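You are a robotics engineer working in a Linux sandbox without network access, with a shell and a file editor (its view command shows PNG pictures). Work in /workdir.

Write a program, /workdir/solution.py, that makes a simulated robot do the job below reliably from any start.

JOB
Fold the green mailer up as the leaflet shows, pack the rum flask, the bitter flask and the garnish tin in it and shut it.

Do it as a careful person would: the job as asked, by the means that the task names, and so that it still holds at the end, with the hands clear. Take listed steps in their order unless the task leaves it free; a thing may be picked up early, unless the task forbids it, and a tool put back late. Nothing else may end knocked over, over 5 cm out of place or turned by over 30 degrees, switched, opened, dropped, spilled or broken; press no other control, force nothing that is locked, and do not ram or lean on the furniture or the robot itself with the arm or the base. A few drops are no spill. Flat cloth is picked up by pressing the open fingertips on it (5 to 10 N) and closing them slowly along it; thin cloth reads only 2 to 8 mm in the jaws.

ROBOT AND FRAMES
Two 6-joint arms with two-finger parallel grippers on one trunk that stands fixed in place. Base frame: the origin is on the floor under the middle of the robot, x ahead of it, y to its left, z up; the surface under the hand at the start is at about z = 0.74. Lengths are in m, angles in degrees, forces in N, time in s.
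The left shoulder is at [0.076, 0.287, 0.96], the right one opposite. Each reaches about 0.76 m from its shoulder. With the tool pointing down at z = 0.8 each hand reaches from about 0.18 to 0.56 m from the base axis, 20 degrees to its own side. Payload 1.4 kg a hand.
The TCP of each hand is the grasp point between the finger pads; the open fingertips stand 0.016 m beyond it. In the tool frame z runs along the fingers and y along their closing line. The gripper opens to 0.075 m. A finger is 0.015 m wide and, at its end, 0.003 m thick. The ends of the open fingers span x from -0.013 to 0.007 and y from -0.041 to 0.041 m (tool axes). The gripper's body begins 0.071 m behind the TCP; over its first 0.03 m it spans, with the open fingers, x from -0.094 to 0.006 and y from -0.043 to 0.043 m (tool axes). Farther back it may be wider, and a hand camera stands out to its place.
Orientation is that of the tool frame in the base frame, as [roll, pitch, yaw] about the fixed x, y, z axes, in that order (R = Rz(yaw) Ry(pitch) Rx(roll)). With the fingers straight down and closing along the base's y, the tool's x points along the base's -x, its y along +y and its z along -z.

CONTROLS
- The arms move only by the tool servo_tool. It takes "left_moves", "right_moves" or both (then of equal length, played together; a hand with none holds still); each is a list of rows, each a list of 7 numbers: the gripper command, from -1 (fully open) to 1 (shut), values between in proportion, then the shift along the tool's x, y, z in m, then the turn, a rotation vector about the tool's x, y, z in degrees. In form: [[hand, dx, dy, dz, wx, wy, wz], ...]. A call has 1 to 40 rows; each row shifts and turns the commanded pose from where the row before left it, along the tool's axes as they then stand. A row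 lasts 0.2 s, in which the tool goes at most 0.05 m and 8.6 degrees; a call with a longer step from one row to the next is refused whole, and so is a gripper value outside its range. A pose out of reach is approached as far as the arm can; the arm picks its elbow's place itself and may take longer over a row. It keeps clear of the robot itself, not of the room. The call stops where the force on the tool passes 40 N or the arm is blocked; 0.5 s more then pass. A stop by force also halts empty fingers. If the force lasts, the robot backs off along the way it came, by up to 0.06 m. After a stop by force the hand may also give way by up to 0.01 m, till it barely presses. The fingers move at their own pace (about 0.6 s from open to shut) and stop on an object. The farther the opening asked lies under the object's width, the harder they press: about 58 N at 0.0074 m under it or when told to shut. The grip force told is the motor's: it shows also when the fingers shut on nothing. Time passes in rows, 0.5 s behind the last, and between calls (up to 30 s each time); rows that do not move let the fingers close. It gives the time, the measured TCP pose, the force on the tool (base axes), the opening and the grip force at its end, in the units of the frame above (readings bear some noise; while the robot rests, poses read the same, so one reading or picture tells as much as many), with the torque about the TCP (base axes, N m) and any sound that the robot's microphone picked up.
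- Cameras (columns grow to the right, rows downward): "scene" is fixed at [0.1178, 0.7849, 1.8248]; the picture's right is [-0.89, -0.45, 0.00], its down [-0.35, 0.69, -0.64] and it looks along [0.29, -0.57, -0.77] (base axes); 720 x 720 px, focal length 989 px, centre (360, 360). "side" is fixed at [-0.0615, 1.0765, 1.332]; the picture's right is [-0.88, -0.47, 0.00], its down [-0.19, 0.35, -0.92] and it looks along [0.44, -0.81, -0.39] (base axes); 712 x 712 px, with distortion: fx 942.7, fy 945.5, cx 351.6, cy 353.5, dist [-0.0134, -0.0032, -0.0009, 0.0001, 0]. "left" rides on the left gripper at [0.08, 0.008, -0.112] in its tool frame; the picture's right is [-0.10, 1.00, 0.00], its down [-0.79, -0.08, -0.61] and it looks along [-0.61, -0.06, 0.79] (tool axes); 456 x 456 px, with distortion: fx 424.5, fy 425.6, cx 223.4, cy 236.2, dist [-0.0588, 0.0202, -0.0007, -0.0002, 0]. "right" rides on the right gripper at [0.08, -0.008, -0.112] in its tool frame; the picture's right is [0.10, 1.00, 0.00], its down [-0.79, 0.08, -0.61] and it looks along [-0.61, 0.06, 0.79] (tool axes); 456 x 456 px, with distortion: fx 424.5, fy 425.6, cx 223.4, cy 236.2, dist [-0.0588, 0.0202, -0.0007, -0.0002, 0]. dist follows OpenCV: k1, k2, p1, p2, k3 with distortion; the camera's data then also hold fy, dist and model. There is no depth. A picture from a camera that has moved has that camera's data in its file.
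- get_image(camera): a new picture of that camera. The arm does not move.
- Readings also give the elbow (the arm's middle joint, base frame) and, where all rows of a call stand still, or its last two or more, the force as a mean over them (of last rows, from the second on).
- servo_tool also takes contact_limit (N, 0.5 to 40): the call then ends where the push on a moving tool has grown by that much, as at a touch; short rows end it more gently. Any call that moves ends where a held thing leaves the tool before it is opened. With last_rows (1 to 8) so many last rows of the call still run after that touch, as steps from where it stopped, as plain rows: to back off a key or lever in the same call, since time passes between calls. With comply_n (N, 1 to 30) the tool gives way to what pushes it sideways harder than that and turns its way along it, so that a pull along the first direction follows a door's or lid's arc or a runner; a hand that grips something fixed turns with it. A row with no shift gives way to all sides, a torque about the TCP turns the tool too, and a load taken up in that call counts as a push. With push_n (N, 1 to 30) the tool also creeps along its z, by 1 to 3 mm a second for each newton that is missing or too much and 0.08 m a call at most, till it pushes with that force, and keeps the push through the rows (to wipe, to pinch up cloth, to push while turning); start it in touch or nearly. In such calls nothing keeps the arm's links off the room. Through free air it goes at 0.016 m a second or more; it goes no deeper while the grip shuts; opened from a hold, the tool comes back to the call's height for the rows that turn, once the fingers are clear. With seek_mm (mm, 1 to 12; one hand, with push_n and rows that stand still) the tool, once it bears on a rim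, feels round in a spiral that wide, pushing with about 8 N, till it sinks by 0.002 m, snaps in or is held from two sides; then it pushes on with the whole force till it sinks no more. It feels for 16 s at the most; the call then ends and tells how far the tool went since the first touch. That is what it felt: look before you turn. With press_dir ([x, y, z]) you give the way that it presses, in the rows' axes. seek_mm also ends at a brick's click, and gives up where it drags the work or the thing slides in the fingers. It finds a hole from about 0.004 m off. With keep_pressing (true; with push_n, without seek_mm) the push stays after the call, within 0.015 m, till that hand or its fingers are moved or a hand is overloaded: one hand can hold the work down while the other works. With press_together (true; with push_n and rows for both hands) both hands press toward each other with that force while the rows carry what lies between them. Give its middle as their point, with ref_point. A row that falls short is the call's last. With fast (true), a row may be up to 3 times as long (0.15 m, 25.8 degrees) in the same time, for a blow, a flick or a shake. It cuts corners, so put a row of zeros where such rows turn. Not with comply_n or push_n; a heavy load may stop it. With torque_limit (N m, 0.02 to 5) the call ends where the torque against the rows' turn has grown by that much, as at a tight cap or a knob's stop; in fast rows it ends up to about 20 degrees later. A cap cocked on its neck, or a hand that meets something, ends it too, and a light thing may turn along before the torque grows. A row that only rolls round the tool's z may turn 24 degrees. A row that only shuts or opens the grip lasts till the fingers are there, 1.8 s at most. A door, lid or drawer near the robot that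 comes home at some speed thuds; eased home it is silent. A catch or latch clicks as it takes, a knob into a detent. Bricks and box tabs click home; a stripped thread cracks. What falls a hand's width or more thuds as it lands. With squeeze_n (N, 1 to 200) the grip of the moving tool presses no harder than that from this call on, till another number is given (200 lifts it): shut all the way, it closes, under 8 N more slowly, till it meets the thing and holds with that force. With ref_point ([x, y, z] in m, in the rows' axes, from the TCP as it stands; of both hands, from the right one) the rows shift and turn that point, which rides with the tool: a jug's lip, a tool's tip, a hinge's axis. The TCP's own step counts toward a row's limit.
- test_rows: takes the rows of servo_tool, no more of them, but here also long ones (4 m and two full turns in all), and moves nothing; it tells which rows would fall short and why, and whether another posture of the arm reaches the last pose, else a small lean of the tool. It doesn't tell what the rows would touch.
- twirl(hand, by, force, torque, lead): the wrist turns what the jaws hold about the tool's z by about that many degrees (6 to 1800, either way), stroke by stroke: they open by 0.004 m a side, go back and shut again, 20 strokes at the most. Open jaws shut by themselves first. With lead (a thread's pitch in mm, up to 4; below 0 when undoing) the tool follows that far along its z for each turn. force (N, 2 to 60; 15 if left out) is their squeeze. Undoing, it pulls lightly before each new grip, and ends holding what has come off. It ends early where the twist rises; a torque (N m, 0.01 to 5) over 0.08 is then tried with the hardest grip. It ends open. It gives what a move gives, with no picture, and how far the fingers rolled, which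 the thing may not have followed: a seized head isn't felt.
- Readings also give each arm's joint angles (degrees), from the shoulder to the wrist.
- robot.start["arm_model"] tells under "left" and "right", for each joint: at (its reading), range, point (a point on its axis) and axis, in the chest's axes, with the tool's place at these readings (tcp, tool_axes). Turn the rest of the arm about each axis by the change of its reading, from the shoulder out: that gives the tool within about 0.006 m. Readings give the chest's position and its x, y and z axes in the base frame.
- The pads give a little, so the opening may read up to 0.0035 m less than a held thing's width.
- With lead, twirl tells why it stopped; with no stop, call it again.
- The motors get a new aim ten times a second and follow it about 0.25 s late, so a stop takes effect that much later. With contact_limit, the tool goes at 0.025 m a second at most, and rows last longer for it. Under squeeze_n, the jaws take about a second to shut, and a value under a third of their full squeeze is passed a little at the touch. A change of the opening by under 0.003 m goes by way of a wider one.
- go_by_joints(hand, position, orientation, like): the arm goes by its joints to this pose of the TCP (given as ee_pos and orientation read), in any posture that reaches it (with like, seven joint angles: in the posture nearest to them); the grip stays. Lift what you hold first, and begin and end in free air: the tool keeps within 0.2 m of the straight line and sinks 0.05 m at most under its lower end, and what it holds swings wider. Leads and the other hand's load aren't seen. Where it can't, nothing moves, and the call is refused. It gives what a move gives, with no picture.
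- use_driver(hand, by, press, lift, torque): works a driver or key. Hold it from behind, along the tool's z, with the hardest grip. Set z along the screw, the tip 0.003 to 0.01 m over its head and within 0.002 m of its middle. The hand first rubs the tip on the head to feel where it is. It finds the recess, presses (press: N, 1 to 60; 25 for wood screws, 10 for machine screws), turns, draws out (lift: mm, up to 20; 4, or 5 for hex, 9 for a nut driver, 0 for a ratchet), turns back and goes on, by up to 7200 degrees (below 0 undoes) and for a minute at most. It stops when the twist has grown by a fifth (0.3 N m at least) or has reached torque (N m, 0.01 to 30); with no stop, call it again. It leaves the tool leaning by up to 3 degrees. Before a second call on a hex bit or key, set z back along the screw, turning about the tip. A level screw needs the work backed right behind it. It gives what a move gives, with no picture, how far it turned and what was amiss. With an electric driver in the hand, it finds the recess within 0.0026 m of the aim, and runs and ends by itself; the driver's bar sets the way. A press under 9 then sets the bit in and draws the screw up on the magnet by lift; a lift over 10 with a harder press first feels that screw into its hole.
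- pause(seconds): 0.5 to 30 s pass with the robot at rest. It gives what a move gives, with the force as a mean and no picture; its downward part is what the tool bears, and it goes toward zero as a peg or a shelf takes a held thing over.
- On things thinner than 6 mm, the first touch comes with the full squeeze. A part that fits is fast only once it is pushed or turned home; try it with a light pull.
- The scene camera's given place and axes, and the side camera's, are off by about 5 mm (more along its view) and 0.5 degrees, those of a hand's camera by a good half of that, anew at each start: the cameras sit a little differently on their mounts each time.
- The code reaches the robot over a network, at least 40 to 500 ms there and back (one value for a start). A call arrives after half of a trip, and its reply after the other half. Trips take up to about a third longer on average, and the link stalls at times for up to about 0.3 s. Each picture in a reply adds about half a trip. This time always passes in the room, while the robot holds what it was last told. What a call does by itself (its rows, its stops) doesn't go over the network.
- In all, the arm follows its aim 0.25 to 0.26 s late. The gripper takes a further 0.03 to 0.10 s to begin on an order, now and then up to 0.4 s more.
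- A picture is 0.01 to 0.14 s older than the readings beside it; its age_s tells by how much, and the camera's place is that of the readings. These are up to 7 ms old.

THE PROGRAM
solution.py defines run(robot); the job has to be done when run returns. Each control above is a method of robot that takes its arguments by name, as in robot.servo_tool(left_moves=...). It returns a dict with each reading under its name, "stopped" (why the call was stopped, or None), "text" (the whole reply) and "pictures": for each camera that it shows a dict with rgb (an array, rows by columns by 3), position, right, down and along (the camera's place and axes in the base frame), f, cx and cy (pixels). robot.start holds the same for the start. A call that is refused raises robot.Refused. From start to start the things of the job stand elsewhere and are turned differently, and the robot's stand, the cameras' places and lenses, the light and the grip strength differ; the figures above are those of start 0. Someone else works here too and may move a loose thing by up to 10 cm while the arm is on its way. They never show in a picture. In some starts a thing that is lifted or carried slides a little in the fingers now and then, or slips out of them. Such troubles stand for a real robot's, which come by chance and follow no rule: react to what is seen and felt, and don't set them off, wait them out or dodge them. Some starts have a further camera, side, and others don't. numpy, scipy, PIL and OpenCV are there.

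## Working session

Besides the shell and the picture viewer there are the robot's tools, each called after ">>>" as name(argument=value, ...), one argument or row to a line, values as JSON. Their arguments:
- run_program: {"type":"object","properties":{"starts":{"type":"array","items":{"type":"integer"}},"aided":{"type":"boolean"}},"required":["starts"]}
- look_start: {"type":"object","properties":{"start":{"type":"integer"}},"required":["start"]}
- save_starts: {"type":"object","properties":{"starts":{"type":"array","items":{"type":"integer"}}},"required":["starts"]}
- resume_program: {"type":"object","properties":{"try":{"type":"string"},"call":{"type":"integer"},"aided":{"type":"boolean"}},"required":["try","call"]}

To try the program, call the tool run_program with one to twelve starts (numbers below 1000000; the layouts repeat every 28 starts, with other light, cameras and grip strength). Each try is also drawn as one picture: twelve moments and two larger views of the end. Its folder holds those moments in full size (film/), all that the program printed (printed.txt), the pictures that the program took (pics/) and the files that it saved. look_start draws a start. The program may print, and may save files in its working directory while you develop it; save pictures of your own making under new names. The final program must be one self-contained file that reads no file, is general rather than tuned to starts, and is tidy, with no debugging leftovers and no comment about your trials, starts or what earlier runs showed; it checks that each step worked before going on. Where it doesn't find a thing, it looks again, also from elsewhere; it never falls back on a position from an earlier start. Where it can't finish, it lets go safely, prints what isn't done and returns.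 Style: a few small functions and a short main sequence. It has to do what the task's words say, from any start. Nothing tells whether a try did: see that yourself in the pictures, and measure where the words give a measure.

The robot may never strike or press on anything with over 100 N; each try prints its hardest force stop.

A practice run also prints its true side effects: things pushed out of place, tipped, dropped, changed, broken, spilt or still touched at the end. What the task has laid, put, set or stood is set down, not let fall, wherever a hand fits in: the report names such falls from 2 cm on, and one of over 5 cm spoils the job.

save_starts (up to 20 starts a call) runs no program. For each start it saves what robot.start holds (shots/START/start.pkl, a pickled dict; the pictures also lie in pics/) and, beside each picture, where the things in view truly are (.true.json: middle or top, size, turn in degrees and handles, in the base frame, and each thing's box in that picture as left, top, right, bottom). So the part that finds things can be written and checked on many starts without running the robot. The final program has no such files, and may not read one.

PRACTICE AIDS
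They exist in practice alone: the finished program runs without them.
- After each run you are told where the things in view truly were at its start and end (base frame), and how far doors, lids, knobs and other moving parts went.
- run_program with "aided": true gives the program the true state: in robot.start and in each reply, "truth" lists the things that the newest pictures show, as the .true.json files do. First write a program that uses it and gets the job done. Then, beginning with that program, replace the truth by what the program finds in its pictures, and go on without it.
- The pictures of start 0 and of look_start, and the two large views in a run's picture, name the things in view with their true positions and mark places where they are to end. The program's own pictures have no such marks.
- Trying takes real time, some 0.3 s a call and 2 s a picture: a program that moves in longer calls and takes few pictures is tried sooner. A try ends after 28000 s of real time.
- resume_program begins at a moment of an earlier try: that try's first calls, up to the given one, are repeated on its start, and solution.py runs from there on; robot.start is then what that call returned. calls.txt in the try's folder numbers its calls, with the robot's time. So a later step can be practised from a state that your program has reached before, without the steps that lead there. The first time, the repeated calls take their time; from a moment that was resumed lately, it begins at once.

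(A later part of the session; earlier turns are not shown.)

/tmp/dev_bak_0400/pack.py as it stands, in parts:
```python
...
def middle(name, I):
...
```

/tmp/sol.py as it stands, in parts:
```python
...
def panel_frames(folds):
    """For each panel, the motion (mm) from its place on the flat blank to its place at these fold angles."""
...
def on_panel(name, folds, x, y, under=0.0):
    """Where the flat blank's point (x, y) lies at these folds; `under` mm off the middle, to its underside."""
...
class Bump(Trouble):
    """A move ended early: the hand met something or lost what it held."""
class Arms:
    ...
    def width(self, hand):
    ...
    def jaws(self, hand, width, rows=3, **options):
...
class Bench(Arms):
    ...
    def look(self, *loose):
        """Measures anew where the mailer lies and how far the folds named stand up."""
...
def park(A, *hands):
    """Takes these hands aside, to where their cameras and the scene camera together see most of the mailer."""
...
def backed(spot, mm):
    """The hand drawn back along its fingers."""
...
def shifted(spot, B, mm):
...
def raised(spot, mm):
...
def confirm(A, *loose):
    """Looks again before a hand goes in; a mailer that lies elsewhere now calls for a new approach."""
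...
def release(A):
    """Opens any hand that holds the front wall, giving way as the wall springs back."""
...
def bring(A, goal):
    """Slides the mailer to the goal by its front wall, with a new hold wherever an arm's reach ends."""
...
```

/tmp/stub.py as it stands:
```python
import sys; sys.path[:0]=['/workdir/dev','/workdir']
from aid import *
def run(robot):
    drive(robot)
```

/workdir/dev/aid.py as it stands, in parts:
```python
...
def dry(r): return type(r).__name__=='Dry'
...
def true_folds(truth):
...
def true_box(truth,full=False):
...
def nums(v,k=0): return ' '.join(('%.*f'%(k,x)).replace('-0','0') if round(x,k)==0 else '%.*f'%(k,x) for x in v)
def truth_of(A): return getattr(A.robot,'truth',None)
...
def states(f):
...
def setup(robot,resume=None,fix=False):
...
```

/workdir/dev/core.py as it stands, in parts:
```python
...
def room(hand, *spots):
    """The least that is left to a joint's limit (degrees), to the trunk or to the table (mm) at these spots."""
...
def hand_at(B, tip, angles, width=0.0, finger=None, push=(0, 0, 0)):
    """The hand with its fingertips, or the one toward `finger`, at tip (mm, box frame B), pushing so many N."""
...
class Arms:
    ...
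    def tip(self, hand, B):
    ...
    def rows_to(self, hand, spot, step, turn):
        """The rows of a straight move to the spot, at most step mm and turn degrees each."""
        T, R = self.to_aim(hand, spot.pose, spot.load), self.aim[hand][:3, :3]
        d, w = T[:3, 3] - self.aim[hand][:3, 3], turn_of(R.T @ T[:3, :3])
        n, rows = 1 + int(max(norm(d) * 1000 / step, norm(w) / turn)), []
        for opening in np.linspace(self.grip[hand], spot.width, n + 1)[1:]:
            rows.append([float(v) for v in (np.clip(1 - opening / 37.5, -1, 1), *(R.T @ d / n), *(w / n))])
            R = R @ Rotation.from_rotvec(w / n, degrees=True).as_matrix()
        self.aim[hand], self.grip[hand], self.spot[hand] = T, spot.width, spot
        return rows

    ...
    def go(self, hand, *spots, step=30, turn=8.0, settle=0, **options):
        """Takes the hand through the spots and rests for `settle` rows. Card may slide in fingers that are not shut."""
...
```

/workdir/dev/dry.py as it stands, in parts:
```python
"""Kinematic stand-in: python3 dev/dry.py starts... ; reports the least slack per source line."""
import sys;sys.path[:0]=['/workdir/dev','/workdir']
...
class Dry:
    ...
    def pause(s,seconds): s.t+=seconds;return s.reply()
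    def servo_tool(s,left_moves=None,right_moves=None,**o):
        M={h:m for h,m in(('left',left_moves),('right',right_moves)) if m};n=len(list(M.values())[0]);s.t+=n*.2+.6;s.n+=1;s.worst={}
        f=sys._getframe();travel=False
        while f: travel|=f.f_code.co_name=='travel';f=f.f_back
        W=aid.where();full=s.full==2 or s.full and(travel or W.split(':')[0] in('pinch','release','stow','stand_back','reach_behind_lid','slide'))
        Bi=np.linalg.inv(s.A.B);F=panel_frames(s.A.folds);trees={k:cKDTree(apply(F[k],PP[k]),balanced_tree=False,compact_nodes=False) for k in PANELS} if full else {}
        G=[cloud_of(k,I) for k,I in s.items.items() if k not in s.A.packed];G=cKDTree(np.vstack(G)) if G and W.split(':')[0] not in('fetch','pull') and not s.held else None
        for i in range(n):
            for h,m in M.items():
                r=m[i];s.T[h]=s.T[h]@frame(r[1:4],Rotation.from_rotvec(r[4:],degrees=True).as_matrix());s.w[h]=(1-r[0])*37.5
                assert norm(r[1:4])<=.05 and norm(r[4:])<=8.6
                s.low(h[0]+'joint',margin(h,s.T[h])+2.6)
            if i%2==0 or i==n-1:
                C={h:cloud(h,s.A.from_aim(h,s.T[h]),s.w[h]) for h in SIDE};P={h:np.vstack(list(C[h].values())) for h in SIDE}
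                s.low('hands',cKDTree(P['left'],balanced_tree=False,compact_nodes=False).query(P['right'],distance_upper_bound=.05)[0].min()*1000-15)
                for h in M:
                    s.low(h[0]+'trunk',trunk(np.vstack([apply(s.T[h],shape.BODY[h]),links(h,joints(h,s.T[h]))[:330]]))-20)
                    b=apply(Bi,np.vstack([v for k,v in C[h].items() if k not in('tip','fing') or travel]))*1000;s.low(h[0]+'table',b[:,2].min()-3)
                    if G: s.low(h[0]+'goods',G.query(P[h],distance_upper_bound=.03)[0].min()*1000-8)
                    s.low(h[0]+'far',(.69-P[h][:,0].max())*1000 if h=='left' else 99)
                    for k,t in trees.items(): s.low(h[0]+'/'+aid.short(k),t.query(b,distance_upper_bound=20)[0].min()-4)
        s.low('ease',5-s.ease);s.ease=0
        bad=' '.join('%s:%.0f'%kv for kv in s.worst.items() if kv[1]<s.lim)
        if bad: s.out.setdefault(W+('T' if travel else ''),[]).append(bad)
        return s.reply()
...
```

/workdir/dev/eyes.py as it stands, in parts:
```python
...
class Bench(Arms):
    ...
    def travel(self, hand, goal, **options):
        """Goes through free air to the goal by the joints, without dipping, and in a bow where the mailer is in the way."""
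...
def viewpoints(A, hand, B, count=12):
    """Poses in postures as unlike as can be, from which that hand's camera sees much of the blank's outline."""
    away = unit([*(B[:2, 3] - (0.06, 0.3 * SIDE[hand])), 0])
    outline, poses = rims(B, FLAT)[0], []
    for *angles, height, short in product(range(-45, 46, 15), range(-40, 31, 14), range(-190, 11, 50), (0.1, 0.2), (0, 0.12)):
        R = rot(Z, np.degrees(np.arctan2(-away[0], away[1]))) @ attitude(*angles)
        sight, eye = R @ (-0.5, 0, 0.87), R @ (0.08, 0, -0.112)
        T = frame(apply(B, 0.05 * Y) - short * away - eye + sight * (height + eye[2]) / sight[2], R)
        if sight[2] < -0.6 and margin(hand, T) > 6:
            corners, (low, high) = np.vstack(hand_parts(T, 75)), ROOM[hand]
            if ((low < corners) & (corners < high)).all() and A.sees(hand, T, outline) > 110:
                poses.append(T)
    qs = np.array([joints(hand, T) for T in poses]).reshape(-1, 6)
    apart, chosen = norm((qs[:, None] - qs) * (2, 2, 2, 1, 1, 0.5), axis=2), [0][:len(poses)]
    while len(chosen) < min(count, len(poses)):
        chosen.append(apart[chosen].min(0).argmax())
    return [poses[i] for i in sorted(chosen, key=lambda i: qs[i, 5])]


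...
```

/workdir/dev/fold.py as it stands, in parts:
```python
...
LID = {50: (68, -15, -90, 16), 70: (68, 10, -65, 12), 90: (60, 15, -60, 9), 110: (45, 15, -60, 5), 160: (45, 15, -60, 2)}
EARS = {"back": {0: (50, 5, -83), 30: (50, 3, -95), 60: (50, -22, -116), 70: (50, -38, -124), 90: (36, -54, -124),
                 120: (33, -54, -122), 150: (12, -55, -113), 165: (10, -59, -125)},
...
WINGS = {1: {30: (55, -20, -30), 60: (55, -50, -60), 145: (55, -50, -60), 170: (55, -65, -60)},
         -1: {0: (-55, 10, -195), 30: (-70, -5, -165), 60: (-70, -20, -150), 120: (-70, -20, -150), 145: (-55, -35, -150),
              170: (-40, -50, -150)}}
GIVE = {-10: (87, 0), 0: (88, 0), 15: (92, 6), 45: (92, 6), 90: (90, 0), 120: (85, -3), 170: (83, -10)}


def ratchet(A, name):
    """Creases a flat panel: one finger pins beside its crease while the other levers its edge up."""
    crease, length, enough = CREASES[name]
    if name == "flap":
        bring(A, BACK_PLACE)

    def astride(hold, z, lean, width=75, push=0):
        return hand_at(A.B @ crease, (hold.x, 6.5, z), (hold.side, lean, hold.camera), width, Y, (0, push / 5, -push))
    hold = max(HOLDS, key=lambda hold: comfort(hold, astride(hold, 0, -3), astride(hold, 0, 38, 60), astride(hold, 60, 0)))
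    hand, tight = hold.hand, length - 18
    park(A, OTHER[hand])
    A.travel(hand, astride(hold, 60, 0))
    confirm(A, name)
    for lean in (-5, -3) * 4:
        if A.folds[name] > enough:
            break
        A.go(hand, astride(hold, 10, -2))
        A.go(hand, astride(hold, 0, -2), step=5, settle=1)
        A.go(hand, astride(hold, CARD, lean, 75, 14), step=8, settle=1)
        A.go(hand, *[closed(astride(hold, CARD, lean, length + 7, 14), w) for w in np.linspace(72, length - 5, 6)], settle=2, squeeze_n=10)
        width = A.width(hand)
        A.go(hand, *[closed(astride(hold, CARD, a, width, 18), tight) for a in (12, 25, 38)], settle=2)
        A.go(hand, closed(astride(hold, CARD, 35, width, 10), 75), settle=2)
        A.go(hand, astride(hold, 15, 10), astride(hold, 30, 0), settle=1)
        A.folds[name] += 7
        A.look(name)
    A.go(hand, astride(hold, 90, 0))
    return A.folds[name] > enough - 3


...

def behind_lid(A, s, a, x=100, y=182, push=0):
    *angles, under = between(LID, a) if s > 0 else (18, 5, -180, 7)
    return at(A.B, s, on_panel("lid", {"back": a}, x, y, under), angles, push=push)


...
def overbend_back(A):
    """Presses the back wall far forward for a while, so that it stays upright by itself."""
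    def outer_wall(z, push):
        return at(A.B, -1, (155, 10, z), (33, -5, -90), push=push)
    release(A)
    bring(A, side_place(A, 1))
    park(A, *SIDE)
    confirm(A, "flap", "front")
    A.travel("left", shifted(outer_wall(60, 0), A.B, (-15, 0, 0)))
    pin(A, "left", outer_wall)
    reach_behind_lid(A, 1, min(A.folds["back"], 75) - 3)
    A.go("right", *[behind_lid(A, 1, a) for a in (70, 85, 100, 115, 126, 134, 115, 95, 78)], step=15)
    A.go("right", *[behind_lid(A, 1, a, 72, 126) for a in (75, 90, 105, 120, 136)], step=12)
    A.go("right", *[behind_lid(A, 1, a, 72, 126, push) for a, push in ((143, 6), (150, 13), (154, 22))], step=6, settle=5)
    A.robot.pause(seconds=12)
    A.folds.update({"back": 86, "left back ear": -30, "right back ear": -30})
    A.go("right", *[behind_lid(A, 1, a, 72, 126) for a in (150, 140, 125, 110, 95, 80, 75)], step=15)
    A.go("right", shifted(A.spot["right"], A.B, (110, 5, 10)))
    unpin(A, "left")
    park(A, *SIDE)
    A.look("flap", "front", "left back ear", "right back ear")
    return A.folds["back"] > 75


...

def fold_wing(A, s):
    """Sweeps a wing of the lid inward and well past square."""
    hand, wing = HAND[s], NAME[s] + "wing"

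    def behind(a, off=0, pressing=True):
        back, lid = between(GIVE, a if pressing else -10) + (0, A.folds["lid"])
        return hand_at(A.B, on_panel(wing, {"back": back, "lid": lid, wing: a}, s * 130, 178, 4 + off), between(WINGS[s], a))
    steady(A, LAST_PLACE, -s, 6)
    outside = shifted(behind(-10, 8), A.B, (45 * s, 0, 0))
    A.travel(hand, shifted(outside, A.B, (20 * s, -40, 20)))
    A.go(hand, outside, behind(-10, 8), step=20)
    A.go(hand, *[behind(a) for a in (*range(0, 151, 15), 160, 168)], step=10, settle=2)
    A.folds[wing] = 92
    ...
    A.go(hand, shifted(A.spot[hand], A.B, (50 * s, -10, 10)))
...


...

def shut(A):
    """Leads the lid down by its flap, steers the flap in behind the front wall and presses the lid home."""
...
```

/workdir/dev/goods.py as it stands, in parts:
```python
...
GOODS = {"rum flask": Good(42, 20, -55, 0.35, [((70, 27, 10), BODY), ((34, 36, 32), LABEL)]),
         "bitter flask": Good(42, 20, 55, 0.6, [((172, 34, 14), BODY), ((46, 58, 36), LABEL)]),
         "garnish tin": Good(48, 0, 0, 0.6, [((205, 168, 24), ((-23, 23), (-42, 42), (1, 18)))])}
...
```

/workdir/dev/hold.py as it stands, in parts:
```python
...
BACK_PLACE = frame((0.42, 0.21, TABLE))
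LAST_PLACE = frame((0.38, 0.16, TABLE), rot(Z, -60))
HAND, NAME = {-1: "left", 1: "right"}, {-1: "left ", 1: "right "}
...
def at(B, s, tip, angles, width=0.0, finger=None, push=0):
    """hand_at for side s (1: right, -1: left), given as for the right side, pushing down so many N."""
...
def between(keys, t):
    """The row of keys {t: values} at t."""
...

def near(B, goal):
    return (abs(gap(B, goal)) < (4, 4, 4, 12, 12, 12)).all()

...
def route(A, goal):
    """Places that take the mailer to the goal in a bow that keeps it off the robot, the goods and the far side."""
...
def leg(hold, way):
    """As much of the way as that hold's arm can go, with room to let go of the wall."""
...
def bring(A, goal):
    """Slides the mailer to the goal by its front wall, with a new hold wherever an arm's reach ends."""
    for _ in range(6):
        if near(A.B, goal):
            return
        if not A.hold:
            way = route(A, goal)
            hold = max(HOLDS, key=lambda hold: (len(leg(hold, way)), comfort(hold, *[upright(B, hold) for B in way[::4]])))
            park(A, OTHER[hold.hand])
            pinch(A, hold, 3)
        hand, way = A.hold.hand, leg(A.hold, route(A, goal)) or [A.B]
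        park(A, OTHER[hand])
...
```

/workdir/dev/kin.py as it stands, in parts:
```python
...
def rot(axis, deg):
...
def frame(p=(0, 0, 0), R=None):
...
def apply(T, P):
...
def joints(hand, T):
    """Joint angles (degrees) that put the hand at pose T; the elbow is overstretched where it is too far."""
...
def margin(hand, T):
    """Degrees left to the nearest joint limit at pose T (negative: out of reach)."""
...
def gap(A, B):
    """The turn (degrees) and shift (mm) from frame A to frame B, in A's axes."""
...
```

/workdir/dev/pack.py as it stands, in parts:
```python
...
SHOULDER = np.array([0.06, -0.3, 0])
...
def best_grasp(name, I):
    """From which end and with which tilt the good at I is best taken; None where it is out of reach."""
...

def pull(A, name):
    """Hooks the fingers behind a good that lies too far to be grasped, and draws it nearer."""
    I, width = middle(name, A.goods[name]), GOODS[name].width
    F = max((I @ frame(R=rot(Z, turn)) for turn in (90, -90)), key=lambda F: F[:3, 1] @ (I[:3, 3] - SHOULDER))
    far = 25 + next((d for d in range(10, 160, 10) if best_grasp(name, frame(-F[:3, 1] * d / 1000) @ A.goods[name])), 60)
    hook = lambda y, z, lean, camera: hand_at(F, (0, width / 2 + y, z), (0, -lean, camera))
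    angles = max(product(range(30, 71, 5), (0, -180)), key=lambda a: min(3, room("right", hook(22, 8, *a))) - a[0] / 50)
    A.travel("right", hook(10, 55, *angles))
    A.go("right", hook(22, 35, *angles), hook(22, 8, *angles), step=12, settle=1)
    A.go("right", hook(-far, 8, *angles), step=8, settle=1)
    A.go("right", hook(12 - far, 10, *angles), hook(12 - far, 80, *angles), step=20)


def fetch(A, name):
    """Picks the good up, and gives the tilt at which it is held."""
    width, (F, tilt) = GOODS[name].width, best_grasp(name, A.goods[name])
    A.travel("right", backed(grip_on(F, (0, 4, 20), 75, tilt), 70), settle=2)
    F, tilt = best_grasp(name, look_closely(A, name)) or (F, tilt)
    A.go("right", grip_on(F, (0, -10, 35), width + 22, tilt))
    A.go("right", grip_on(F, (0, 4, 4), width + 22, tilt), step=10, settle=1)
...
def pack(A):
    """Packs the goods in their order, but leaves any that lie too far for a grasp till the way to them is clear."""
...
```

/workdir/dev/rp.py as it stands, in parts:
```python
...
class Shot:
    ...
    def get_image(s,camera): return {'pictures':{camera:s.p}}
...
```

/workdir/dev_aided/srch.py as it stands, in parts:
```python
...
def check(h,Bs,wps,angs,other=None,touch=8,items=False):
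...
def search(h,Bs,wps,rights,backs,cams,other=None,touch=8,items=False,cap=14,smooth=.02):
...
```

```bash
cd /workdir; python3 - <<'E'
import re
p='dev/pack.py';s=open(p).read()
a=s.index('def pull(');b=s.index('def fetch(')
s=s[:a]+'''def pull(A, name):
    """Hooks the fingers behind a good that lies too far to be grasped and draws it nearer; a very far one by its end."""
    I, good = middle(name, A.goods[name]), GOODS[name]
    F = max((I @ frame(R=rot(Z, turn)) for turn in (90, -90)), key=lambda F: F[:3, 1] @ (I[:3, 3] - SHOULDER))
    G = frame(I[:3, 3], rot(Z, -np.degrees(np.arctan2(*(I[:3, 3] - SHOULDER)[:2]))))
    far = 25 + next((d for d in range(10, 160, 10) if best_grasp(name, frame(-F[:3, 1] * d / 1000) @ A.goods[name])), 60)
    end = (35 * F[:3, 0] @ I[:3, 1], 6) if good.cap else (-35 * np.sign(F[:3, 0] @ G[:3, 1]), good.width / 2)
    for x, face in ((0, good.width / 2), end):
        hook = lambda y, z, lean, camera: hand_at(frame(apply(F, (x / 1000, (face + y) / 1000, 0)), G[:3, :3]), Z * z, (0, -lean, camera))
        angles = max(product(range(30, 71, 3), (0, -180)), key=lambda a: min(3, room("right", hook(20, 7, *a))) - a[0] / 50)
        if angles[0] <= 45:
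            break
    A.travel("right", hook(8, 55, *angles))
    A.go("right", hook(20, 35, *angles), hook(20, 7, *angles), step=12, settle=4)
    A.go("right", hook(-far, 7, *angles), step=8, settle=1)
    A.go("right", hook(12 - far, 10, *angles), hook(12 - far, 80, *angles), step=20)


'''+s[b:]
s=s.replace('''75, tilt), 70), settle=2)''','''75, tilt), 70), settle=6)''')
open(p,'w').write(s)
p='dev/core.py';s=open(p).read()
s=s.replace('''"""The rows of a straight move to the spot, at most step mm and turn degrees each."""''','''"""The rows of a straight move to the spot: at most step mm and turn degrees each, less where the arm would sway."""''')
s=s.replace('''        n, rows = 1 + int(max(norm(d) * 1000 / step, norm(w) / turn)), []
''','''        bent, more = sorted(joints(hand, U)[2] for U in (T, self.aim[hand]))
        n, rows = 1 + int(max(norm(d) * 1000 / step, norm(w) / turn, (more - bent) * (58 - bent) / 55)), []
''')
open(p,'w').write(s)
p='dev/eyes.py';s=open(p).read()
s=s.replace("if sight[2] < -0.6 and margin(hand, T) > 6:","if sight[2] < -0.6 and margin(hand, T) > 6 and joints(hand, T)[2] > 42:")
open(p,'w').write(s)
E
grep -n "def frame" -A8 dev/kin.py; cat > /tmp/b0.py <<'E'
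import sys;sys.path[:0]=['/workdir','/workdir/dev']
from rp import *
from hold import *
S=states('/workdir/runs/067_start0/state.pkl')
for st in S:
    if st['where'].startswith(('bring','release:128','pinch:98')) and st['calls']>95 and st['calls']<165: print(st['calls'],st['where'],gap(BACK_PLACE,st['B']).round(1)[2:5],st['hold'])
E
python3 /tmp/b0.py
```

```text
20:def frame(p=(0, 0, 0), R=None):
21-    T = np.eye(4)
22-    T[:3, 3] = p
23-    if R is not None:
24-        T[:3, :3] = R
25-    return T
26-
27-
28-def apply(T, P):
98 pinch:98 [-123.7   10.3  -13.3] None
112 bring:169 [0. 0. 0.] Hold(hand='left', x=35, side=np.float64(-0.0), camera=180)
113 release:128 [0. 0. 0.] Hold(hand='left', x=35, side=np.float64(-0.0), camera=180)
118 pinch:98 [-0.4  0.6 16. ] None
133 bring:169 [0. 0. 0.] Hold(hand='left', x=-35, side=np.float64(-0.0), camera=180)
134 release:128 [0. 0. 0.] Hold(hand='left', x=-35, side=np.float64(-0.0), camera=180)
139 pinch:98 [-0.7  0.3 12.3] None
155 bring:169 [0. 0. 0.] Hold(hand='left', x=-35, side=np.float64(-0.0), camera=180)
156 release:128 [0. 0. 0.] Hold(hand='left', x=-35, side=np.float64(-0.0), camera=180)
161 pinch:98 [-0.6 -2.7 13.5] None
```

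```bash
cd /workdir; cat > /tmp/b0.py <<'E'
import sys;sys.path[:0]=['/workdir','/workdir/dev']
from rp import *
from hold import *
for f in sorted(glob.glob('/workdir/runs/067_start*/state.pkl')):
    S=states(f);o=[]
    for i,st in enumerate(S):
        if st['where'].startswith('bring:169') and st['next']=='servo_tool' and not S[i+1]['where'].startswith('bring:169'):
            j=next((k for k in range(i,len(S)) if not np.allclose(S[k]['B'],st['B'])),None)
            if j: o.append('%s%d/%d[%s]'%(st['hold'].hand[0],st['hold'].x,st['hold'].camera,nums(gap(st['B'],S[j]['B'])[2:5])))
    print(f[14:25],*o)
E
python3 /tmp/b0.py
```

```text
067_start0/ l35/180[0 1 16] l-35/180[-1 0 12] l-35/180[-1 -3 14] l-35/180[0 1 13] l-35/180[0 1 16] l-35/180[0 1 15]
067_start1/ l-35/180[0 0 17] l-35/180[0 -2 15] l-35/180[0 -1 11] l-35/180[0 -4 10] l-45/-180[0 3 1] l-35/180[1 0 2]
067_start13 l-35/180[1 -2 15] l-35/180[0 -1 10] l-35/180[0 -1 13] l-35/180[0 0 14] l-35/180[0 0 11] l-35/180[0 -5 6] l-45/-180[0 2 4] l35/180[-1 3 -2]
067_start18 l-35/0[1 -2 14] l-35/180[0 -2 10] l-35/180[0 1 4] l-45/-180[1 3 4] l-35/180[1 -1 -3]
067_start19 l-35/180[0 2 14] l-35/180[0 0 11] l-35/180[0 -3 7] l-45/-180[0 0 4] l-35/180[0 0 -2]
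067_start2/ l-35/180[1 -1 13] l-35/180[0 -1 14] l-35/180[0 0 12] l-35/180[0 -3 4] l-45/-180[1 2 4] l-35/180[1 -1 -1]
067_start23 l-35/180[-1 4 15] l-35/180[-1 0 15] l-35/180[-1 -2 14] l-35/180[-1 -2 11] l-35/180[0 -4 6] l-45/-180[0 1 5] l-35/180[0 1 3]
067_start5/ l-35/180[0 5 19] l-35/180[0 1 11] l-35/180[0 -2 12] l-35/180[0 0 9] l-35/180[0 -1 9] l-35/180[0 -2 10]
067_start6/ l-35/180[0 -3 10] l-35/180[0 0 14] l-35/180[0 -1 14] l-35/180[0 -1 13] l-35/180[0 -1 13] l-35/180[0 -1 11] l-35/180[0 3 5] l-35/180[0 1 4] l-35/180[0 0 6]
067_start8/ l35/0[0 -1 15] l-35/180[2 -2 12] l-35/180[0 -1 5] l-45/-180[0 2 2] l-35/180[0 -2 -1]
```

```bash
cd /workdir; python3 - <<'E'
p='dev/hold.py';s=open(p).read()
s=s.replace('''def near(B, goal):
    return (abs(gap(B, goal)) < (4, 4, 4, 12, 12, 12)).all()''','''def near(B, goal, mm=12):
    return (abs(gap(B, goal)) < (4, 4, 4, mm, mm, mm)).all()''')
s=s.replace('''    for _ in range(6):
        if near(A.B, goal):
            return
        if not A.hold:
            way = route(A, goal)
''','''    recoil = 13 if A.folds["back"] < 15 else 5 * (A.folds["right outer"] < 45)
    aim = goal @ frame(-Y * recoil / 1000)
    for slack in (12, 12, 12, 14, 16, 18, 20):
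        if near(A.B, goal, slack):
            return
        if not A.hold:
            way = route(A, aim)
''')
s=s.replace("leg(A.hold, route(A, goal))","leg(A.hold, route(A, aim))")
open(p,'w').write(s)
E
cat > solution.py <<'E'
import sys;sys.path[:0]=['/workdir/dev','/workdir']
from aid import *
from pack import *
def run(robot):
    A=setup(robot,67);s=-1;hand,wing='left','left wing'
    def behind(a, off=0, pressing=True):
        back, lid = between(GIVE, a if pressing else -10) + (0, A.folds["lid"])
        return hand_at(A.B, on_panel(wing, {"back": back, "lid": lid, wing: a}, s * 130, 178, 4 + off), between(WINGS[s], a))
    for a in (0,15,30,45,60,75,90,105):
        A.go(hand,behind(a),step=10);f=true_folds(truth_of(A));T=true_box(truth_of(A),True)
        f0={'back':88,'lid':0,wing:0}|f
        print(a,{k:round(f.get(k,-99)) for k in('back','lid',wing)},apply(inv(panel_frames(f0)[wing]),A.tip(hand,A.B)).round())
        if a in(30,60): A.robot.get_image(camera='scene');A.robot.get_image(camera='right')
E
```

```text
(no output)
```

>>> resume_program(
  try="067_start13",
  call=642,
  aided=true,
)

```text
start 13: the program crashed; ended at 1221 s after 2 calls; force stops 0; side effects: none; picture: runs/069_start13/film.png
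truly, at the start (base frame, m): green mailer middle [0.526, 0.268, 0.741], turned 45.0 degrees; rum flask middle [0.515, -0.189, 0.76], turned 81.0 degrees; green mailer inside top [0.523, 0.271, 0.743], turned 45.0 degrees; bitter flask middle [0.529, -0.098, 0.76], turned 77.0 degrees; garnish tin middle [0.543, -0.007, 0.759], turned 84.0 degrees; green mailer left inner wall middle [0.384, 0.128, 0.741], turned to 0.0 degrees (shut 90.0, open 0.0); green mailer left back ear middle [0.379, 0.245, 0.741], turned to 0.0 degrees (shut 90.0, open 0.0); green mailer left wall top middle [0.408, 0.152, 0.741], turned to 0.0 degrees (shut 90.0, open 0.0); green mailer left lid wing middle [0.324, 0.315, 0.741], turned to 0.0 degrees (shut 90.0, open 0.0); green mailer left outer wall middle [0.433, 0.177, 0.741], turned to -0.0 degrees (shut 90.0, open 0.0); green mailer left front ear middle [0.501, 0.122, 0.741], turned to -0.0 degrees (shut 90.0, open 0.0); green mailer back wall middle [0.464, 0.331, 0.741], turned to -0.0 degrees (shut 90.0, open 0.0); green mailer lid middle [0.403, 0.392, 0.741], turned to -0.0 degrees (shut 90.0, open 0.0); green mailer tuck flap middle [0.345, 0.451, 0.741], turned to -0.0 degrees (shut 90.0, open 0.0); green mailer front wall middle [0.587, 0.206, 0.741], turned to 0.0 degrees (shut 90.0, open 0.0); green mailer right lid wing middle [0.481, 0.47, 0.741], turned to 0.0 degrees (shut 90.0, open 0.0)
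truly, at the end (base frame, m): green mailer middle [0.441, 0.19, 0.741], turned 2.0 degrees; rum flask middle [0.362, 0.211, 0.753], turned 119.0 degrees; green mailer inside top [0.441, 0.194, 0.743], turned 2.0 degrees; bitter flask middle [0.429, 0.111, 0.759], turned 122.0 degrees; garnish tin middle [0.4, 0.164, 0.753], turned 119.0 degrees; green mailer left front ear middle [0.324, 0.1, 0.748], turned to -0.0 degrees (shut 90.0, open 0.0); green mailer front wall middle [0.444, 0.103, 0.748], turned to 11.5 degrees (shut 90.0, open 0.0); green mailer left outer wall middle [0.311, 0.186, 0.742], turned to 0.0 degrees (shut 90.0, open 0.0); green mailer lid middle [0.436, 0.364, 0.742], turned to 0.0 degrees (shut 90.0, open 0.0); green mailer left wall top middle [0.277, 0.185, 0.742], turned to -0.1 degrees (shut 90.0, open 0.0); green mailer left lid wing middle [0.326, 0.361, 0.742], turned to 0.2 degrees (shut 90.0, open 0.0); green mailer back wall middle [0.439, 0.278, 0.741], turned to -0.0 degrees (shut 90.0, open 0.0); green mailer tuck flap middle [0.434, 0.447, 0.742], turned to 0.2 degrees (shut 90.0, open 0.0); green mailer left back ear middle [0.319, 0.273, 0.742], turned to 0.0 degrees (shut 90.0, open 0.0); green mailer left inner wall middle [0.242, 0.184, 0.741], turned to -0.1 degrees (shut 90.0, open 0.0); green mailer right lid wing middle [0.546, 0.368, 0.742], turned to 0.1 degrees (shut 90.0, open 0.0)
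truly, parts that move: green mailer left inner wall turns from 90 (shut) to 0 (open) degrees: 0 at the start, -0.1 to 0 on the way, -0.1 at the end; green mailer left back ear turns from 90 (shut) to 0 (open) degrees: 0 at the start, 0 to 0 on the way, 0 at the end; green mailer left wall top turns from 90 (shut) to 0 (open) degrees: 0 at the start, -0.1 to 0 on the way, -0.1 at the end; green mailer left lid wing turns from 90 (shut) to 0 (open) degrees: 0 at the start, 0 to 0.2 on the way, 0.2 at the end; green mailer left outer wall turns from 90 (shut) to 0 (open) degrees: -0 at the start, -0.1 to 0.8 on the way, 0 at the end; green mailer left front ear turns from 90 (shut) to 0 (open) degrees: -0 at the start, -0 to -0 on the way, -0 at the end; green mailer back wall turns from 90 (shut) to 0 (open) degrees: -0 at the start, -1 to 5.4 on the way, -0 at the end; green mailer lid turns from 90 (shut) to 0 (open) degrees: -0 at the start, -0 to 0.1 on the way, 0 at the end
Traceback (most recent call last):
  File "solution.py", line 10, in run
    A.go(hand,behind(a),step=10);f=true_folds(truth_of(A));T=true_box(truth_of(A),True)
    ~~~~^^^^^^^^^^^^^^^^^^^^^^^^
  File "/workdir/dev/core.py", line 164, in go
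    raise Bump("an arm fell short of its aim")
core.Bump: an arm fell short of its aim
```

```bash
cd /workdir; cat > /tmp/hl.py <<'E'
import sys;sys.path[:0]=['/workdir/dev','/workdir']
from srch import *
from fold import *
Bs=[LAST_PLACE,LAST_PLACE@frame((0,.012,0)),LAST_PLACE@frame((-.012,0,0))]
for s in(1,-1):
  h=HAND[s]
  for a in(0,15,30):
    r=[]
    for x,lean,cam in itertools.product((45,65),range(0,81,10),(0,180)):
        f={'back':86,'flap':a}
        S=[hand_at(B,on_panel('flap',f,s*x,254),(s*lean,4-a,cam),50) for B in Bs]
        r.append((round(min(room(h,v,backed(v,50)) for v in S)),x,lean,cam))
    print(h,a,sorted(r)[::-1][:9])
E
python3 /tmp/hl.py;  awk '/== stage 15/,/== stage 16/' runs/067_start8/log.txt | cut -c1-200 | grep  "fold_wing\|== \|While\|look" | head -14
```

```text
right 0 [(-58, 45, 70, 180), (-58, 45, 60, 180), (-62, 45, 50, 180), (-64, 65, 60, 180), (-66, 65, 50, 180), (-66, 45, 70, 0), (-67, 65, 70, 180), (-68, 45, 80, 180), (-68, 45, 60, 0)]
right 15 [(-18, 45, 60, 0), (-18, 45, 50, 180), (-19, 45, 60, 180), (-20, 45, 70, 0), (-20, 45, 50, 0), (-20, 45, 40, 180), (-22, 65, 50, 180), (-22, 65, 40, 180), (-24, 65, 60, 0)]
right 30 [(16, 65, 50, 0), (16, 65, 40, 0), (16, 45, 60, 0), (16, 45, 50, 0), (15, 65, 30, 180), (15, 45, 40, 0), (14, 65, 60, 0), (14, 65, 20, 180), (14, 45, 40, 180)]
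left 0 [(32, 45, 50, 180), (29, 45, 60, 180), (28, 65, 60, 180), (27, 65, 50, 180), (26, 45, 40, 180), (23, 65, 40, 180), (20, 45, 30, 180), (18, 65, 70, 180), (18, 65, 30, 180)]
left 15 [(44, 45, 50, 180), (43, 45, 40, 180), (42, 65, 50, 180), (40, 65, 40, 180), (37, 45, 30, 180), (35, 65, 30, 180), (32, 45, 60, 180), (30, 65, 60, 180), (30, 45, 20, 180)]
left 30 [(45, 65, 20, 180), (45, 45, 30, 180), (45, 45, 20, 180), (42, 65, 30, 180), (38, 45, 40, 180), (37, 65, 40, 180), (37, 65, 10, 180), (37, 45, 10, 180), (33, 45, 50, 180)]
== stage 15 fold the right wing call 473 t 977
  look pinch:99 v3 n478 sh0.84 err[2.0 2.5 0.6] fr:89>88(1)/89 bk:89>88(1)/87 lid:-1>-0(1)/0 !lbkE:94>94(1)/90
  look pinch:118 v3 n385 sh0.86 err[1.0 1.5 0.7] bk:88>87(1)/87 lid:-0>1(2)/0 !lbkE:94>94(1)/90 !rfrE:78>78(2)/90
#488 fold_wing:224 r[193 43 144]e[1 2 2]F[-1 -7 0]w0.3 
#489 fold_wing:225 r[126 81 123]e[-1 0 1]F[1 8 -1]w0.3 
#490 fold_wing:226 r[63 86 134]e[17 18 11]F[10 2 4]w0.3 fr=88 rwing=56 box[-7 7 0|0 0 5] 
#491 fold_wing:228 r[103 28 129]e[1 6 4]F[-1 -3 1]w0.3 fr=90 rwing=39 box[-2 0 2|2 0 1] 
#492 fold_wing:229 r[152 13 134]e[0 1 0]F[0 5 -3]w0.3 fr=88 bk=91 rwing=27 
#493 fold_wing:230 r[324 -284 185]e[-2 2 0]F[1 2 0]w74.8 lid=6 
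  look fold_wing:231 v3 n403 sh0.79 err[0.2 0.7 0.6] bk:87>95(1)/91 lid:1>2(1)/6 flap:-1>-4(1)/? !lbkE:94>94(2)/90 !rfrE:78>78(1)/90 rwing:92>26(1)/?
#497 fold_wing:224 r[192 42 145]e[0 2 2]F[-2 -7 -1]w0.2 
#498 fold_wing:225 r[126 77 117]e[-1 -3 -6]F[-1 2 -2]w0.2 
#499 fold_wing:226 r[59 79 131]e[13 13 7]F[10 -1 6]w0.2 lid=10 rwing=53 box[-5 5 0|0 0 4] 
#500 fold_wing:228 r[102 27 128]e[0 6 4]F[0 -3 0]w0.2 rwing=38 
```

```bash
cd /workdir; python3 - <<'E'
p='dev/fold.py';s=open(p).read()
a=s.index('def fold_wing(');b=s.index('def shut(')
s=s[:a]+'''def pinching_flap(A, s, x, lean, a, width=0):
    """The hand of side s astride the tuck flap at the top of the open lid, as that flap stands at angle a."""
    folds = {**A.folds, "flap": a}
    return at(A.B, s, on_panel("flap", folds, x, 251), (lean, 90 - folds["back"] - folds["lid"] - a, 0), width)


def take_flap(A, s, *how):
    """Pinches the tuck flap with the hand of side s, which also keeps the lid where it stands."""
    hand = HAND[s]
    release(A)
    bring(A, LAST_PLACE)
    park(A, *SIDE)
    confirm(A, "flap")
    start = pinching_flap(A, s, *how, A.folds["flap"] if s < 0 else max(30, A.folds["flap"]), 50)
    A.travel(hand, shifted(backed(start, 50), A.B, (90 * (s < 0) * s, -40, 0)))
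    A.go(hand, backed(start, 50), start, step=15, settle=1)
    A.jaws(hand, 0, squeeze_n=200)
    if not 1.2 < A.width(hand) < 5:
        raise Bump("the tuck flap is not between the fingers")


def leave_flap(A, hand):
    A.jaws(hand, 45)
    A.go(hand, backed(A.spot[hand], 55))
    park(A, hand)


def fold_wing(A, s):
    """Sweeps a wing of the lid inward and well past square, while the other hand holds the lid."""
    hand, wing = HAND[s], NAME[s] + "wing"

    def behind(a, off=0):
        return hand_at(A.B, on_panel(wing, {**A.folds, wing: a}, s * 128, 178, 4 + off), between(WINGS[s], a))
    take_flap(A, -s, 45, 45)
    outside = shifted(behind(-10, 8), A.B, (45 * s, 0, 0))
    A.travel(hand, shifted(outside, A.B, (20 * s, -40, 20)))
    A.go(hand, outside, behind(-10, 8), step=20)
    A.go(hand, *[behind(a) for a in (*range(0, 151, 15), 162, 172)], step=10, settle=4)
    A.folds[wing] = 92
    A.go(hand, *[behind(a) for a in (150, 130, 110, 90, 75)], step=15)
    A.go(hand, shifted(A.spot[hand], A.B, (50 * s, -10, 10)))
    park(A, hand)
    leave_flap(A, HAND[-s])
    A.look(wing, "flap")
    return A.folds[wing] > 78


def crease_flap(A):
    """Holds the tuck flap folded forward for a while."""
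    take_flap(A, -1, 0, 15)
    A.go("left", *[pinching_flap(A, -1, 0, 15, a) for a in np.linspace(A.folds["flap"], 95, 9)], turn=5, settle=1)
    A.robot.pause(seconds=6)
    A.folds["flap"] = 52
    A.go("left", *[pinching_flap(A, -1, 0, 15, a) for a in (80, 65, 52)])
    leave_flap(A, "left")
    A.look("flap")
    return A.folds["flap"] > 38


'''+s[b:]
s=s.replace('''GIVE = {-10: (87, 0), 0: (88, 0), 15: (92, 6), 45: (92, 6), 90: (90, 0), 120: (85, -3), 170: (83, -10)}
''','')
s=s.replace('''EARS = {''','''LID_FOOT = {76: (74, 20, -85, 9), 85: (75, 33, -63, 7), 95: (70, 25, -60, 7), 110: (55, 18, -60, 6), 125: LID[110], 160: LID[160]}
EARS = {''')
s=s.replace('''def behind_lid(A, s, a, x=100, y=182, push=0):
    *angles, under = between(LID, a) if s > 0 else (18, 5, -180, 7)
    return at(A.B, s, on_panel("lid", {"back": a}, x, y, under), angles, push=push)
''','''def behind_lid(A, s, a, x=100, y=182, push=0, keys=LID):
    """The fingertips behind the point (x, y) of the lid or its wing, with the back wall at angle a."""
    *angles, under = between(keys, a) if s > 0 else (18, 5, -180, 7)
    lid = A.folds["lid"] - np.clip(A.folds["lid"], -3, 3)
    return at(A.B, s, on_panel("lid", {"back": a, "lid": lid}, x, y, under), angles, push=push)
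''')
s=s.replace('''    A.go("right", *[behind_lid(A, 1, a) for a in (70, 85, 100, 115, 126, 134, 115, 95, 78)], step=15)
    A.go("right", *[behind_lid(A, 1, a, 72, 126) for a in (75, 90, 105, 120, 136)], step=12)
''','''    A.go("right", *[behind_lid(A, 1, a) for a in (70, 85, 100, 115, 126, 134, 115, 95, 78, 73)], step=15)
    A.folds["back"] = 76
    A.go("right", behind_lid(A, 1, 73, 105, 126, keys=LID_FOOT), step=12)
    A.go("right", *[behind_lid(A, 1, a, 72, 126, keys=LID_FOOT) for a in (74, 85, 95, 110, 125, 136)], step=12)
''')
open(p,'w').write(s)
p='dev/dry.py';s=open(p).read()
s=s.replace("'stow','stand_back'","'stow','take_flap','leave_flap','stand_back'")
open(p,'w').write(s)
E
cp /tmp/stub.py solution.py; timeout 500 python3 dev/dry.py 19 13
```

```text
== 19 376 calls 909 s l-35/0/180 l-35/0/180 l-35/0/180 l-35/0/180 l-35/0/180 l-35/0/180 l-35/0/180 l-35/0/180 pull b 43 pull r 158
   raise_back:61 ltable:1
   raise_back:62 ltable:1
   fold_ear:131 rtrunk:-9 | ease:-1 | ltrunk:3
   fold_ear:132 rtrunk:-6
   fold_ear:130T ease:-4
   reach_behind_lid:88<stand_back:145T ease:2
   fold_wing:255 ease:-2
   fold_wing:260T ltrunk:-3
   crease_flap:269 ease:-1
== 13 366 calls 870 s l-35/-10/180 l-35/0/180 l-35/0/180 l-35/0/180 l-35/0/180 l-35/0/180 l-35/0/180 l-35/0/180
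   overbend_back:110 ease:-1
   fold_ear:132 rtrunk:-5
```

```bash
cd /workdir; python3 - <<'E'
p='dev/fold.py';s=open(p).read()
a=s.index('def pinching_flap(');b=s.index('def fold_wing(')
s=s[:a]+'''def astride_flap(A, s, x, lean, a, out=0, width=0, bent=0):
    """The hand of side s astride the tuck flap at angle a, `out` mm from a hold on it, and tilted forward by `bent`."""
    folds, (sine, _, cosine) = {**A.folds, "flap": a}, rot(Y, lean) @ Z
    tip = on_panel("flap", folds, x + out * sine, 251 + out * cosine)
    return at(A.B, s, tip, (lean, 90 - folds["back"] - folds["lid"] - a - bent, 0), width)


def take_flap(A, s, x, lean):
    """Pinches the tuck flap with the hand of side s, which also keeps the lid where it stands."""
    release(A)
    bring(A, LAST_PLACE)
    park(A, *SIDE)
    confirm(A, "flap")
    hand, a = HAND[s], A.folds["flap"]
    bent = max(0, 30 - a) * (s > 0)
    near_flap = lambda out: astride_flap(A, s, x, lean, a, out, 56, bent)
    A.travel(hand, shifted(near_flap(62), A.B, (40 * s, -20, 0)))
    A.go(hand, near_flap(55), near_flap(0), step=15, settle=1)
    A.go(hand, astride_flap(A, s, x, lean, a + bent), step=3, settle=4, squeeze_n=200)
    if not 1.2 < A.width(hand) < 5:
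        raise Bump("the tuck flap is not between the fingers")
    A.folds["flap"] += bent


def leave_flap(A, hand):
    A.jaws(hand, 56)
    A.go(hand, raised(backed(A.spot[hand], 50), 15))
    park(A, hand)


'''+s[b:]
s=s.replace("pinching_flap(","astride_flap(")
open(p,'w').write(s)
p='dev/dry.py';s=open(p).read()
s=s.replace("        release(A)\n","        release(A)\n        A.B=A.B@frame(Y*(13 if A.folds['back']<15 else 5*(A.folds['right outer']<45))/1000*(sys._getframe(1).f_code.co_name=='bring'))\n")
s=s.replace("'take_flap',","'take_flap','fold_wing',")
open(p,'w').write(s)
E
timeout 500 python3 dev/dry.py 19
```

```text
== 19 321 calls 819 s l-35/0/180 l-35/0/180 l-35/0/180 pull b 43 pull r 158
   raise_back:61 ltable:1
   raise_back:62 ltable:1
   overbend_back:110 ease:2
   fold_ear:131 rtrunk:-6 | ease:-1 | ltrunk:3
   fold_ear:132 rtrunk:-2
   fold_ear:130T ease:-4
   reach_behind_lid:88<stand_back:145T ease:2
   fold_wing:258 ease:-2
   fold_wing:259 r/rwing:2 | l/flap:-3 l/lwing:-1
   fold_wing:261 l/flap:-3 l/lwing:0
   fold_wing:263T ltrunk:-3
   crease_flap:272 ease:-1
```

```bash
cd /workdir; cat > /tmp/wl.py <<'E'
import sys;sys.path[:0]=['/workdir/dev','/workdir']
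from srch import *
from fold import *
Bs=[LAST_PLACE@frame((.01,.01,0)),LAST_PLACE@frame((-.01,-.01,0))]
def wps(s,As):
    n=NAME[s]+'wing';o=[]
    for a in As:
        f={k:90 for k in PANELS if 'ear' in k or 'outer' in k or 'top' in k or 'inner' in k}|{'front':88,'back':86,'flap':30*(s<0),n:a}
        if s<0: f['right wing']=92
        o.append(dict(folds=f,tip=on_panel(n,f,s*128,178,4),on=[n]))
    return o
As=(0,30,45,60,90,120,145,162,172)
for s in(1,-1):
    check(HAND[s],Bs,wps(s,As),[tuple(np.round(between(WINGS[s],a))) for a in As])
print(search('left',Bs,wps(-1,As),range(-80,-29,10),range(-60,21,10),range(-200,-119,15)))
E
time timeout 550 python3 /tmp/wl.py 2>&1 | sed 's/np.float64//g'
```

```text
   [128.  69. 122.] ((55.0), (-20.0), (-30.0)) -68 joint [[27, 78, 5, 81, 34, -64], [29, 68, 34, 59, 35, -61]]
   [125.  48. 124.] ((55.0), (-20.0), (-30.0)) 5 joint [[28, 70, 29, 64, 34, -64], [30, 58, 52, 50, 35, -60]]
   [119.  39. 124.] ((55.0), (-35.0), (-45.0)) 8 touch ['', '']
   [111.  32. 125.] ((55.0), (-50.0), (-60.0)) 11 touch ['', '']
   [ 91.  24. 125.] ((55.0), (-50.0), (-60.0)) 15 touch ['', '']
   [ 70.  28. 125.] ((55.0), (-50.0), (-60.0)) 19 touch ['', '']
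   [ 56.  38. 124.] ((55.0), (-50.0), (-60.0)) 16 touch ['', '']
   [ 50.  49. 124.] ((55.0), (-60.0), (-60.0)) 17 body ['', '']
   [ 47.  55. 123.] ((55.0), (-65.0), (-60.0)) 11 finger ['', '']
   [-128.   69.  122.] ((-55.0), (10.0), (-195.0)) -2 touch ['', '']
   [-125.   48.  124.] ((-70.0), (-5.0), (-165.0)) 13 touch ['', '']
   [-119.   39.  124.] ((-70.0), (-12.0), (-158.0)) 14 touch ['', '']
   [-111.   32.  125.] ((-70.0), (-20.0), (-150.0)) 16 touch ['', '']
   [-91.  24. 125.] ((-70.0), (-20.0), (-150.0)) 18 joint [[-20, 3, 154, -18, 25, -37], [-24, -2, 157, -8, 23, -45]]
   [-70.  28. 125.] ((-70.0), (-20.0), (-150.0)) 17 touch ['', '']
   [-56.  38. 124.] ((-55.0), (-35.0), (-150.0)) 0 body ['', '']
   [-50.  49. 124.] ((-45.0), (-45.0), (-150.0)) -3 body ['', '']
   [-47.  55. 123.] ((-40.0), (-50.0), (-150.0)) -3 body ['', '']
Traceback (most recent call last):
  File "/tmp/wl.py", line 15, in <module>
    print(search('left',Bs,wps(-1,As),range(-80,-29,10),range(-60,21,10),range(-200,-119,15)))
          ~~~~~~^^^^^^^^^^^^^^^^^^^^^^^^^^^^^^^^^^^^^^^^^^^^^^^^^^^^^^^^^^^^^^^^^^^^^^^^^^^^^
  File "/workdir/dev/vision.py", line 138, in search
    seen = top_view(view, (2 * view.green - 1) * view.clear, B[:3, 3], half, cell)
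                               ^^^^^^^^^^
AttributeError: 'str' object has no attribute 'green'
real	0m1.523s
user	0m1.608s
sys	0m0.106s
```

```bash
cd /workdir; sed -i "s/^print(search(/import srch;print(srch.search(/; /^for s in(1,-1):/,+1d" /tmp/wl.py; sed -i 's/^As=.*/As=(90,120,145,162,172)/' /tmp/wl.py; cat >> /tmp/wl.py <<'E'
print(srch.search('right',Bs,wps(1,(-10,0,15,30,45)),range(45,81,10),range(-50,1,10),range(-60,11,15)))
E
time timeout 550 python3 /tmp/wl.py 2>&1 | sed 's/np.float64//g'
```

```text
   [-91.  24. 125.] (-60, -20, -185) 12 touch ['', '']
   [-70.  28. 125.] (-60, -20, -185) 13 joint [[-6, -7, 158, -18, 44, -62], [-9, -14, 162, -13, 41, -65]]
   [-56.  38. 124.] (-40, -40, -170) 12 joint [[15, -9, 158, -22, 84, -47], [15, -17, 163, -20, 84, -47]]
   [-50.  49. 124.] (-30, -50, -170) 13 joint [[25, -2, 156, -29, 105, -47], [26, -9, 162, -28, 106, -46]]
   [-47.  55. 123.] (-30, -50, -170) 10 finger ['', '']
[(-60, -20, -185), (-60, -20, -185), (-40, -40, -170), (-30, -50, -170), (-30, -50, -170)]
   [127.  76. 122.] (65, -40, -60) -11 touch ['', '']
   [128.  69. 122.] (75, -50, -60) -1 touch ['', '']
   [128.  58. 123.] (75, -50, -60) 6 touch ['', '']
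   [125.  48. 124.] (65, -30, -45) 9 joint [[25, 68, 39, 53, 23, -56], [27, 59, 58, 39, 24, -52]]
   [119.  39. 124.] (65, -30, -45) 14 joint [[25, 64, 48, 47, 23, -55], [28, 56, 64, 35, 24, -50]]
[(65, -40, -60), (75, -50, -60), (75, -50, -60), (65, -30, -45), (65, -30, -45)]
real	0m22.809s
user	0m22.855s
sys	0m0.144s
```

```bash
cd /workdir; python3 - <<'E'
p='dev/fold.py';s=open(p).read()
a=s.index('WINGS = ');b=s.index('\n\ndef ratchet(')
s=s[:a]+'''WINGS = {1: {0: (58, -22, -33), 30: (62, -30, -45), 45: (62, -32, -48), 70: (55, -50, -60), 145: (55, -50, -60), 170: (55, -65, -60)},
         -1: {0: (-55, 10, -195), 30: (-70, -5, -165), 60: (-70, -20, -150), 105: (-65, -20, -165), 125: (-55, -27, -178),
              145: (-40, -40, -170), 165: (-30, -50, -170)}}
'''+s[b:]
open(p,'w').write(s)
E
timeout 500 python3 dev/dry.py 5 | grep -v "fold_ear\|raise_back"
```

```text
== 5 310 calls 766 s l-35/0/180 l-35/0/180 l-35/0/180
   reach_behind_lid:88<stand_back:145T ease:2
   fold_wing:258 ease:-2
   fold_wing:259 r/rwing:2
   fold_wing:261 l/lwing:1
   crease_flap:272 ease:-1
```

```bash
cd /workdir; cp /tmp/stub.py solution.py; cat solution.py; cp -r dev /tmp/dev_bak_0620
```

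```text
import sys; sys.path[:0]=['/workdir/dev','/workdir']
from aid import *
def run(robot):
    drive(robot)
```

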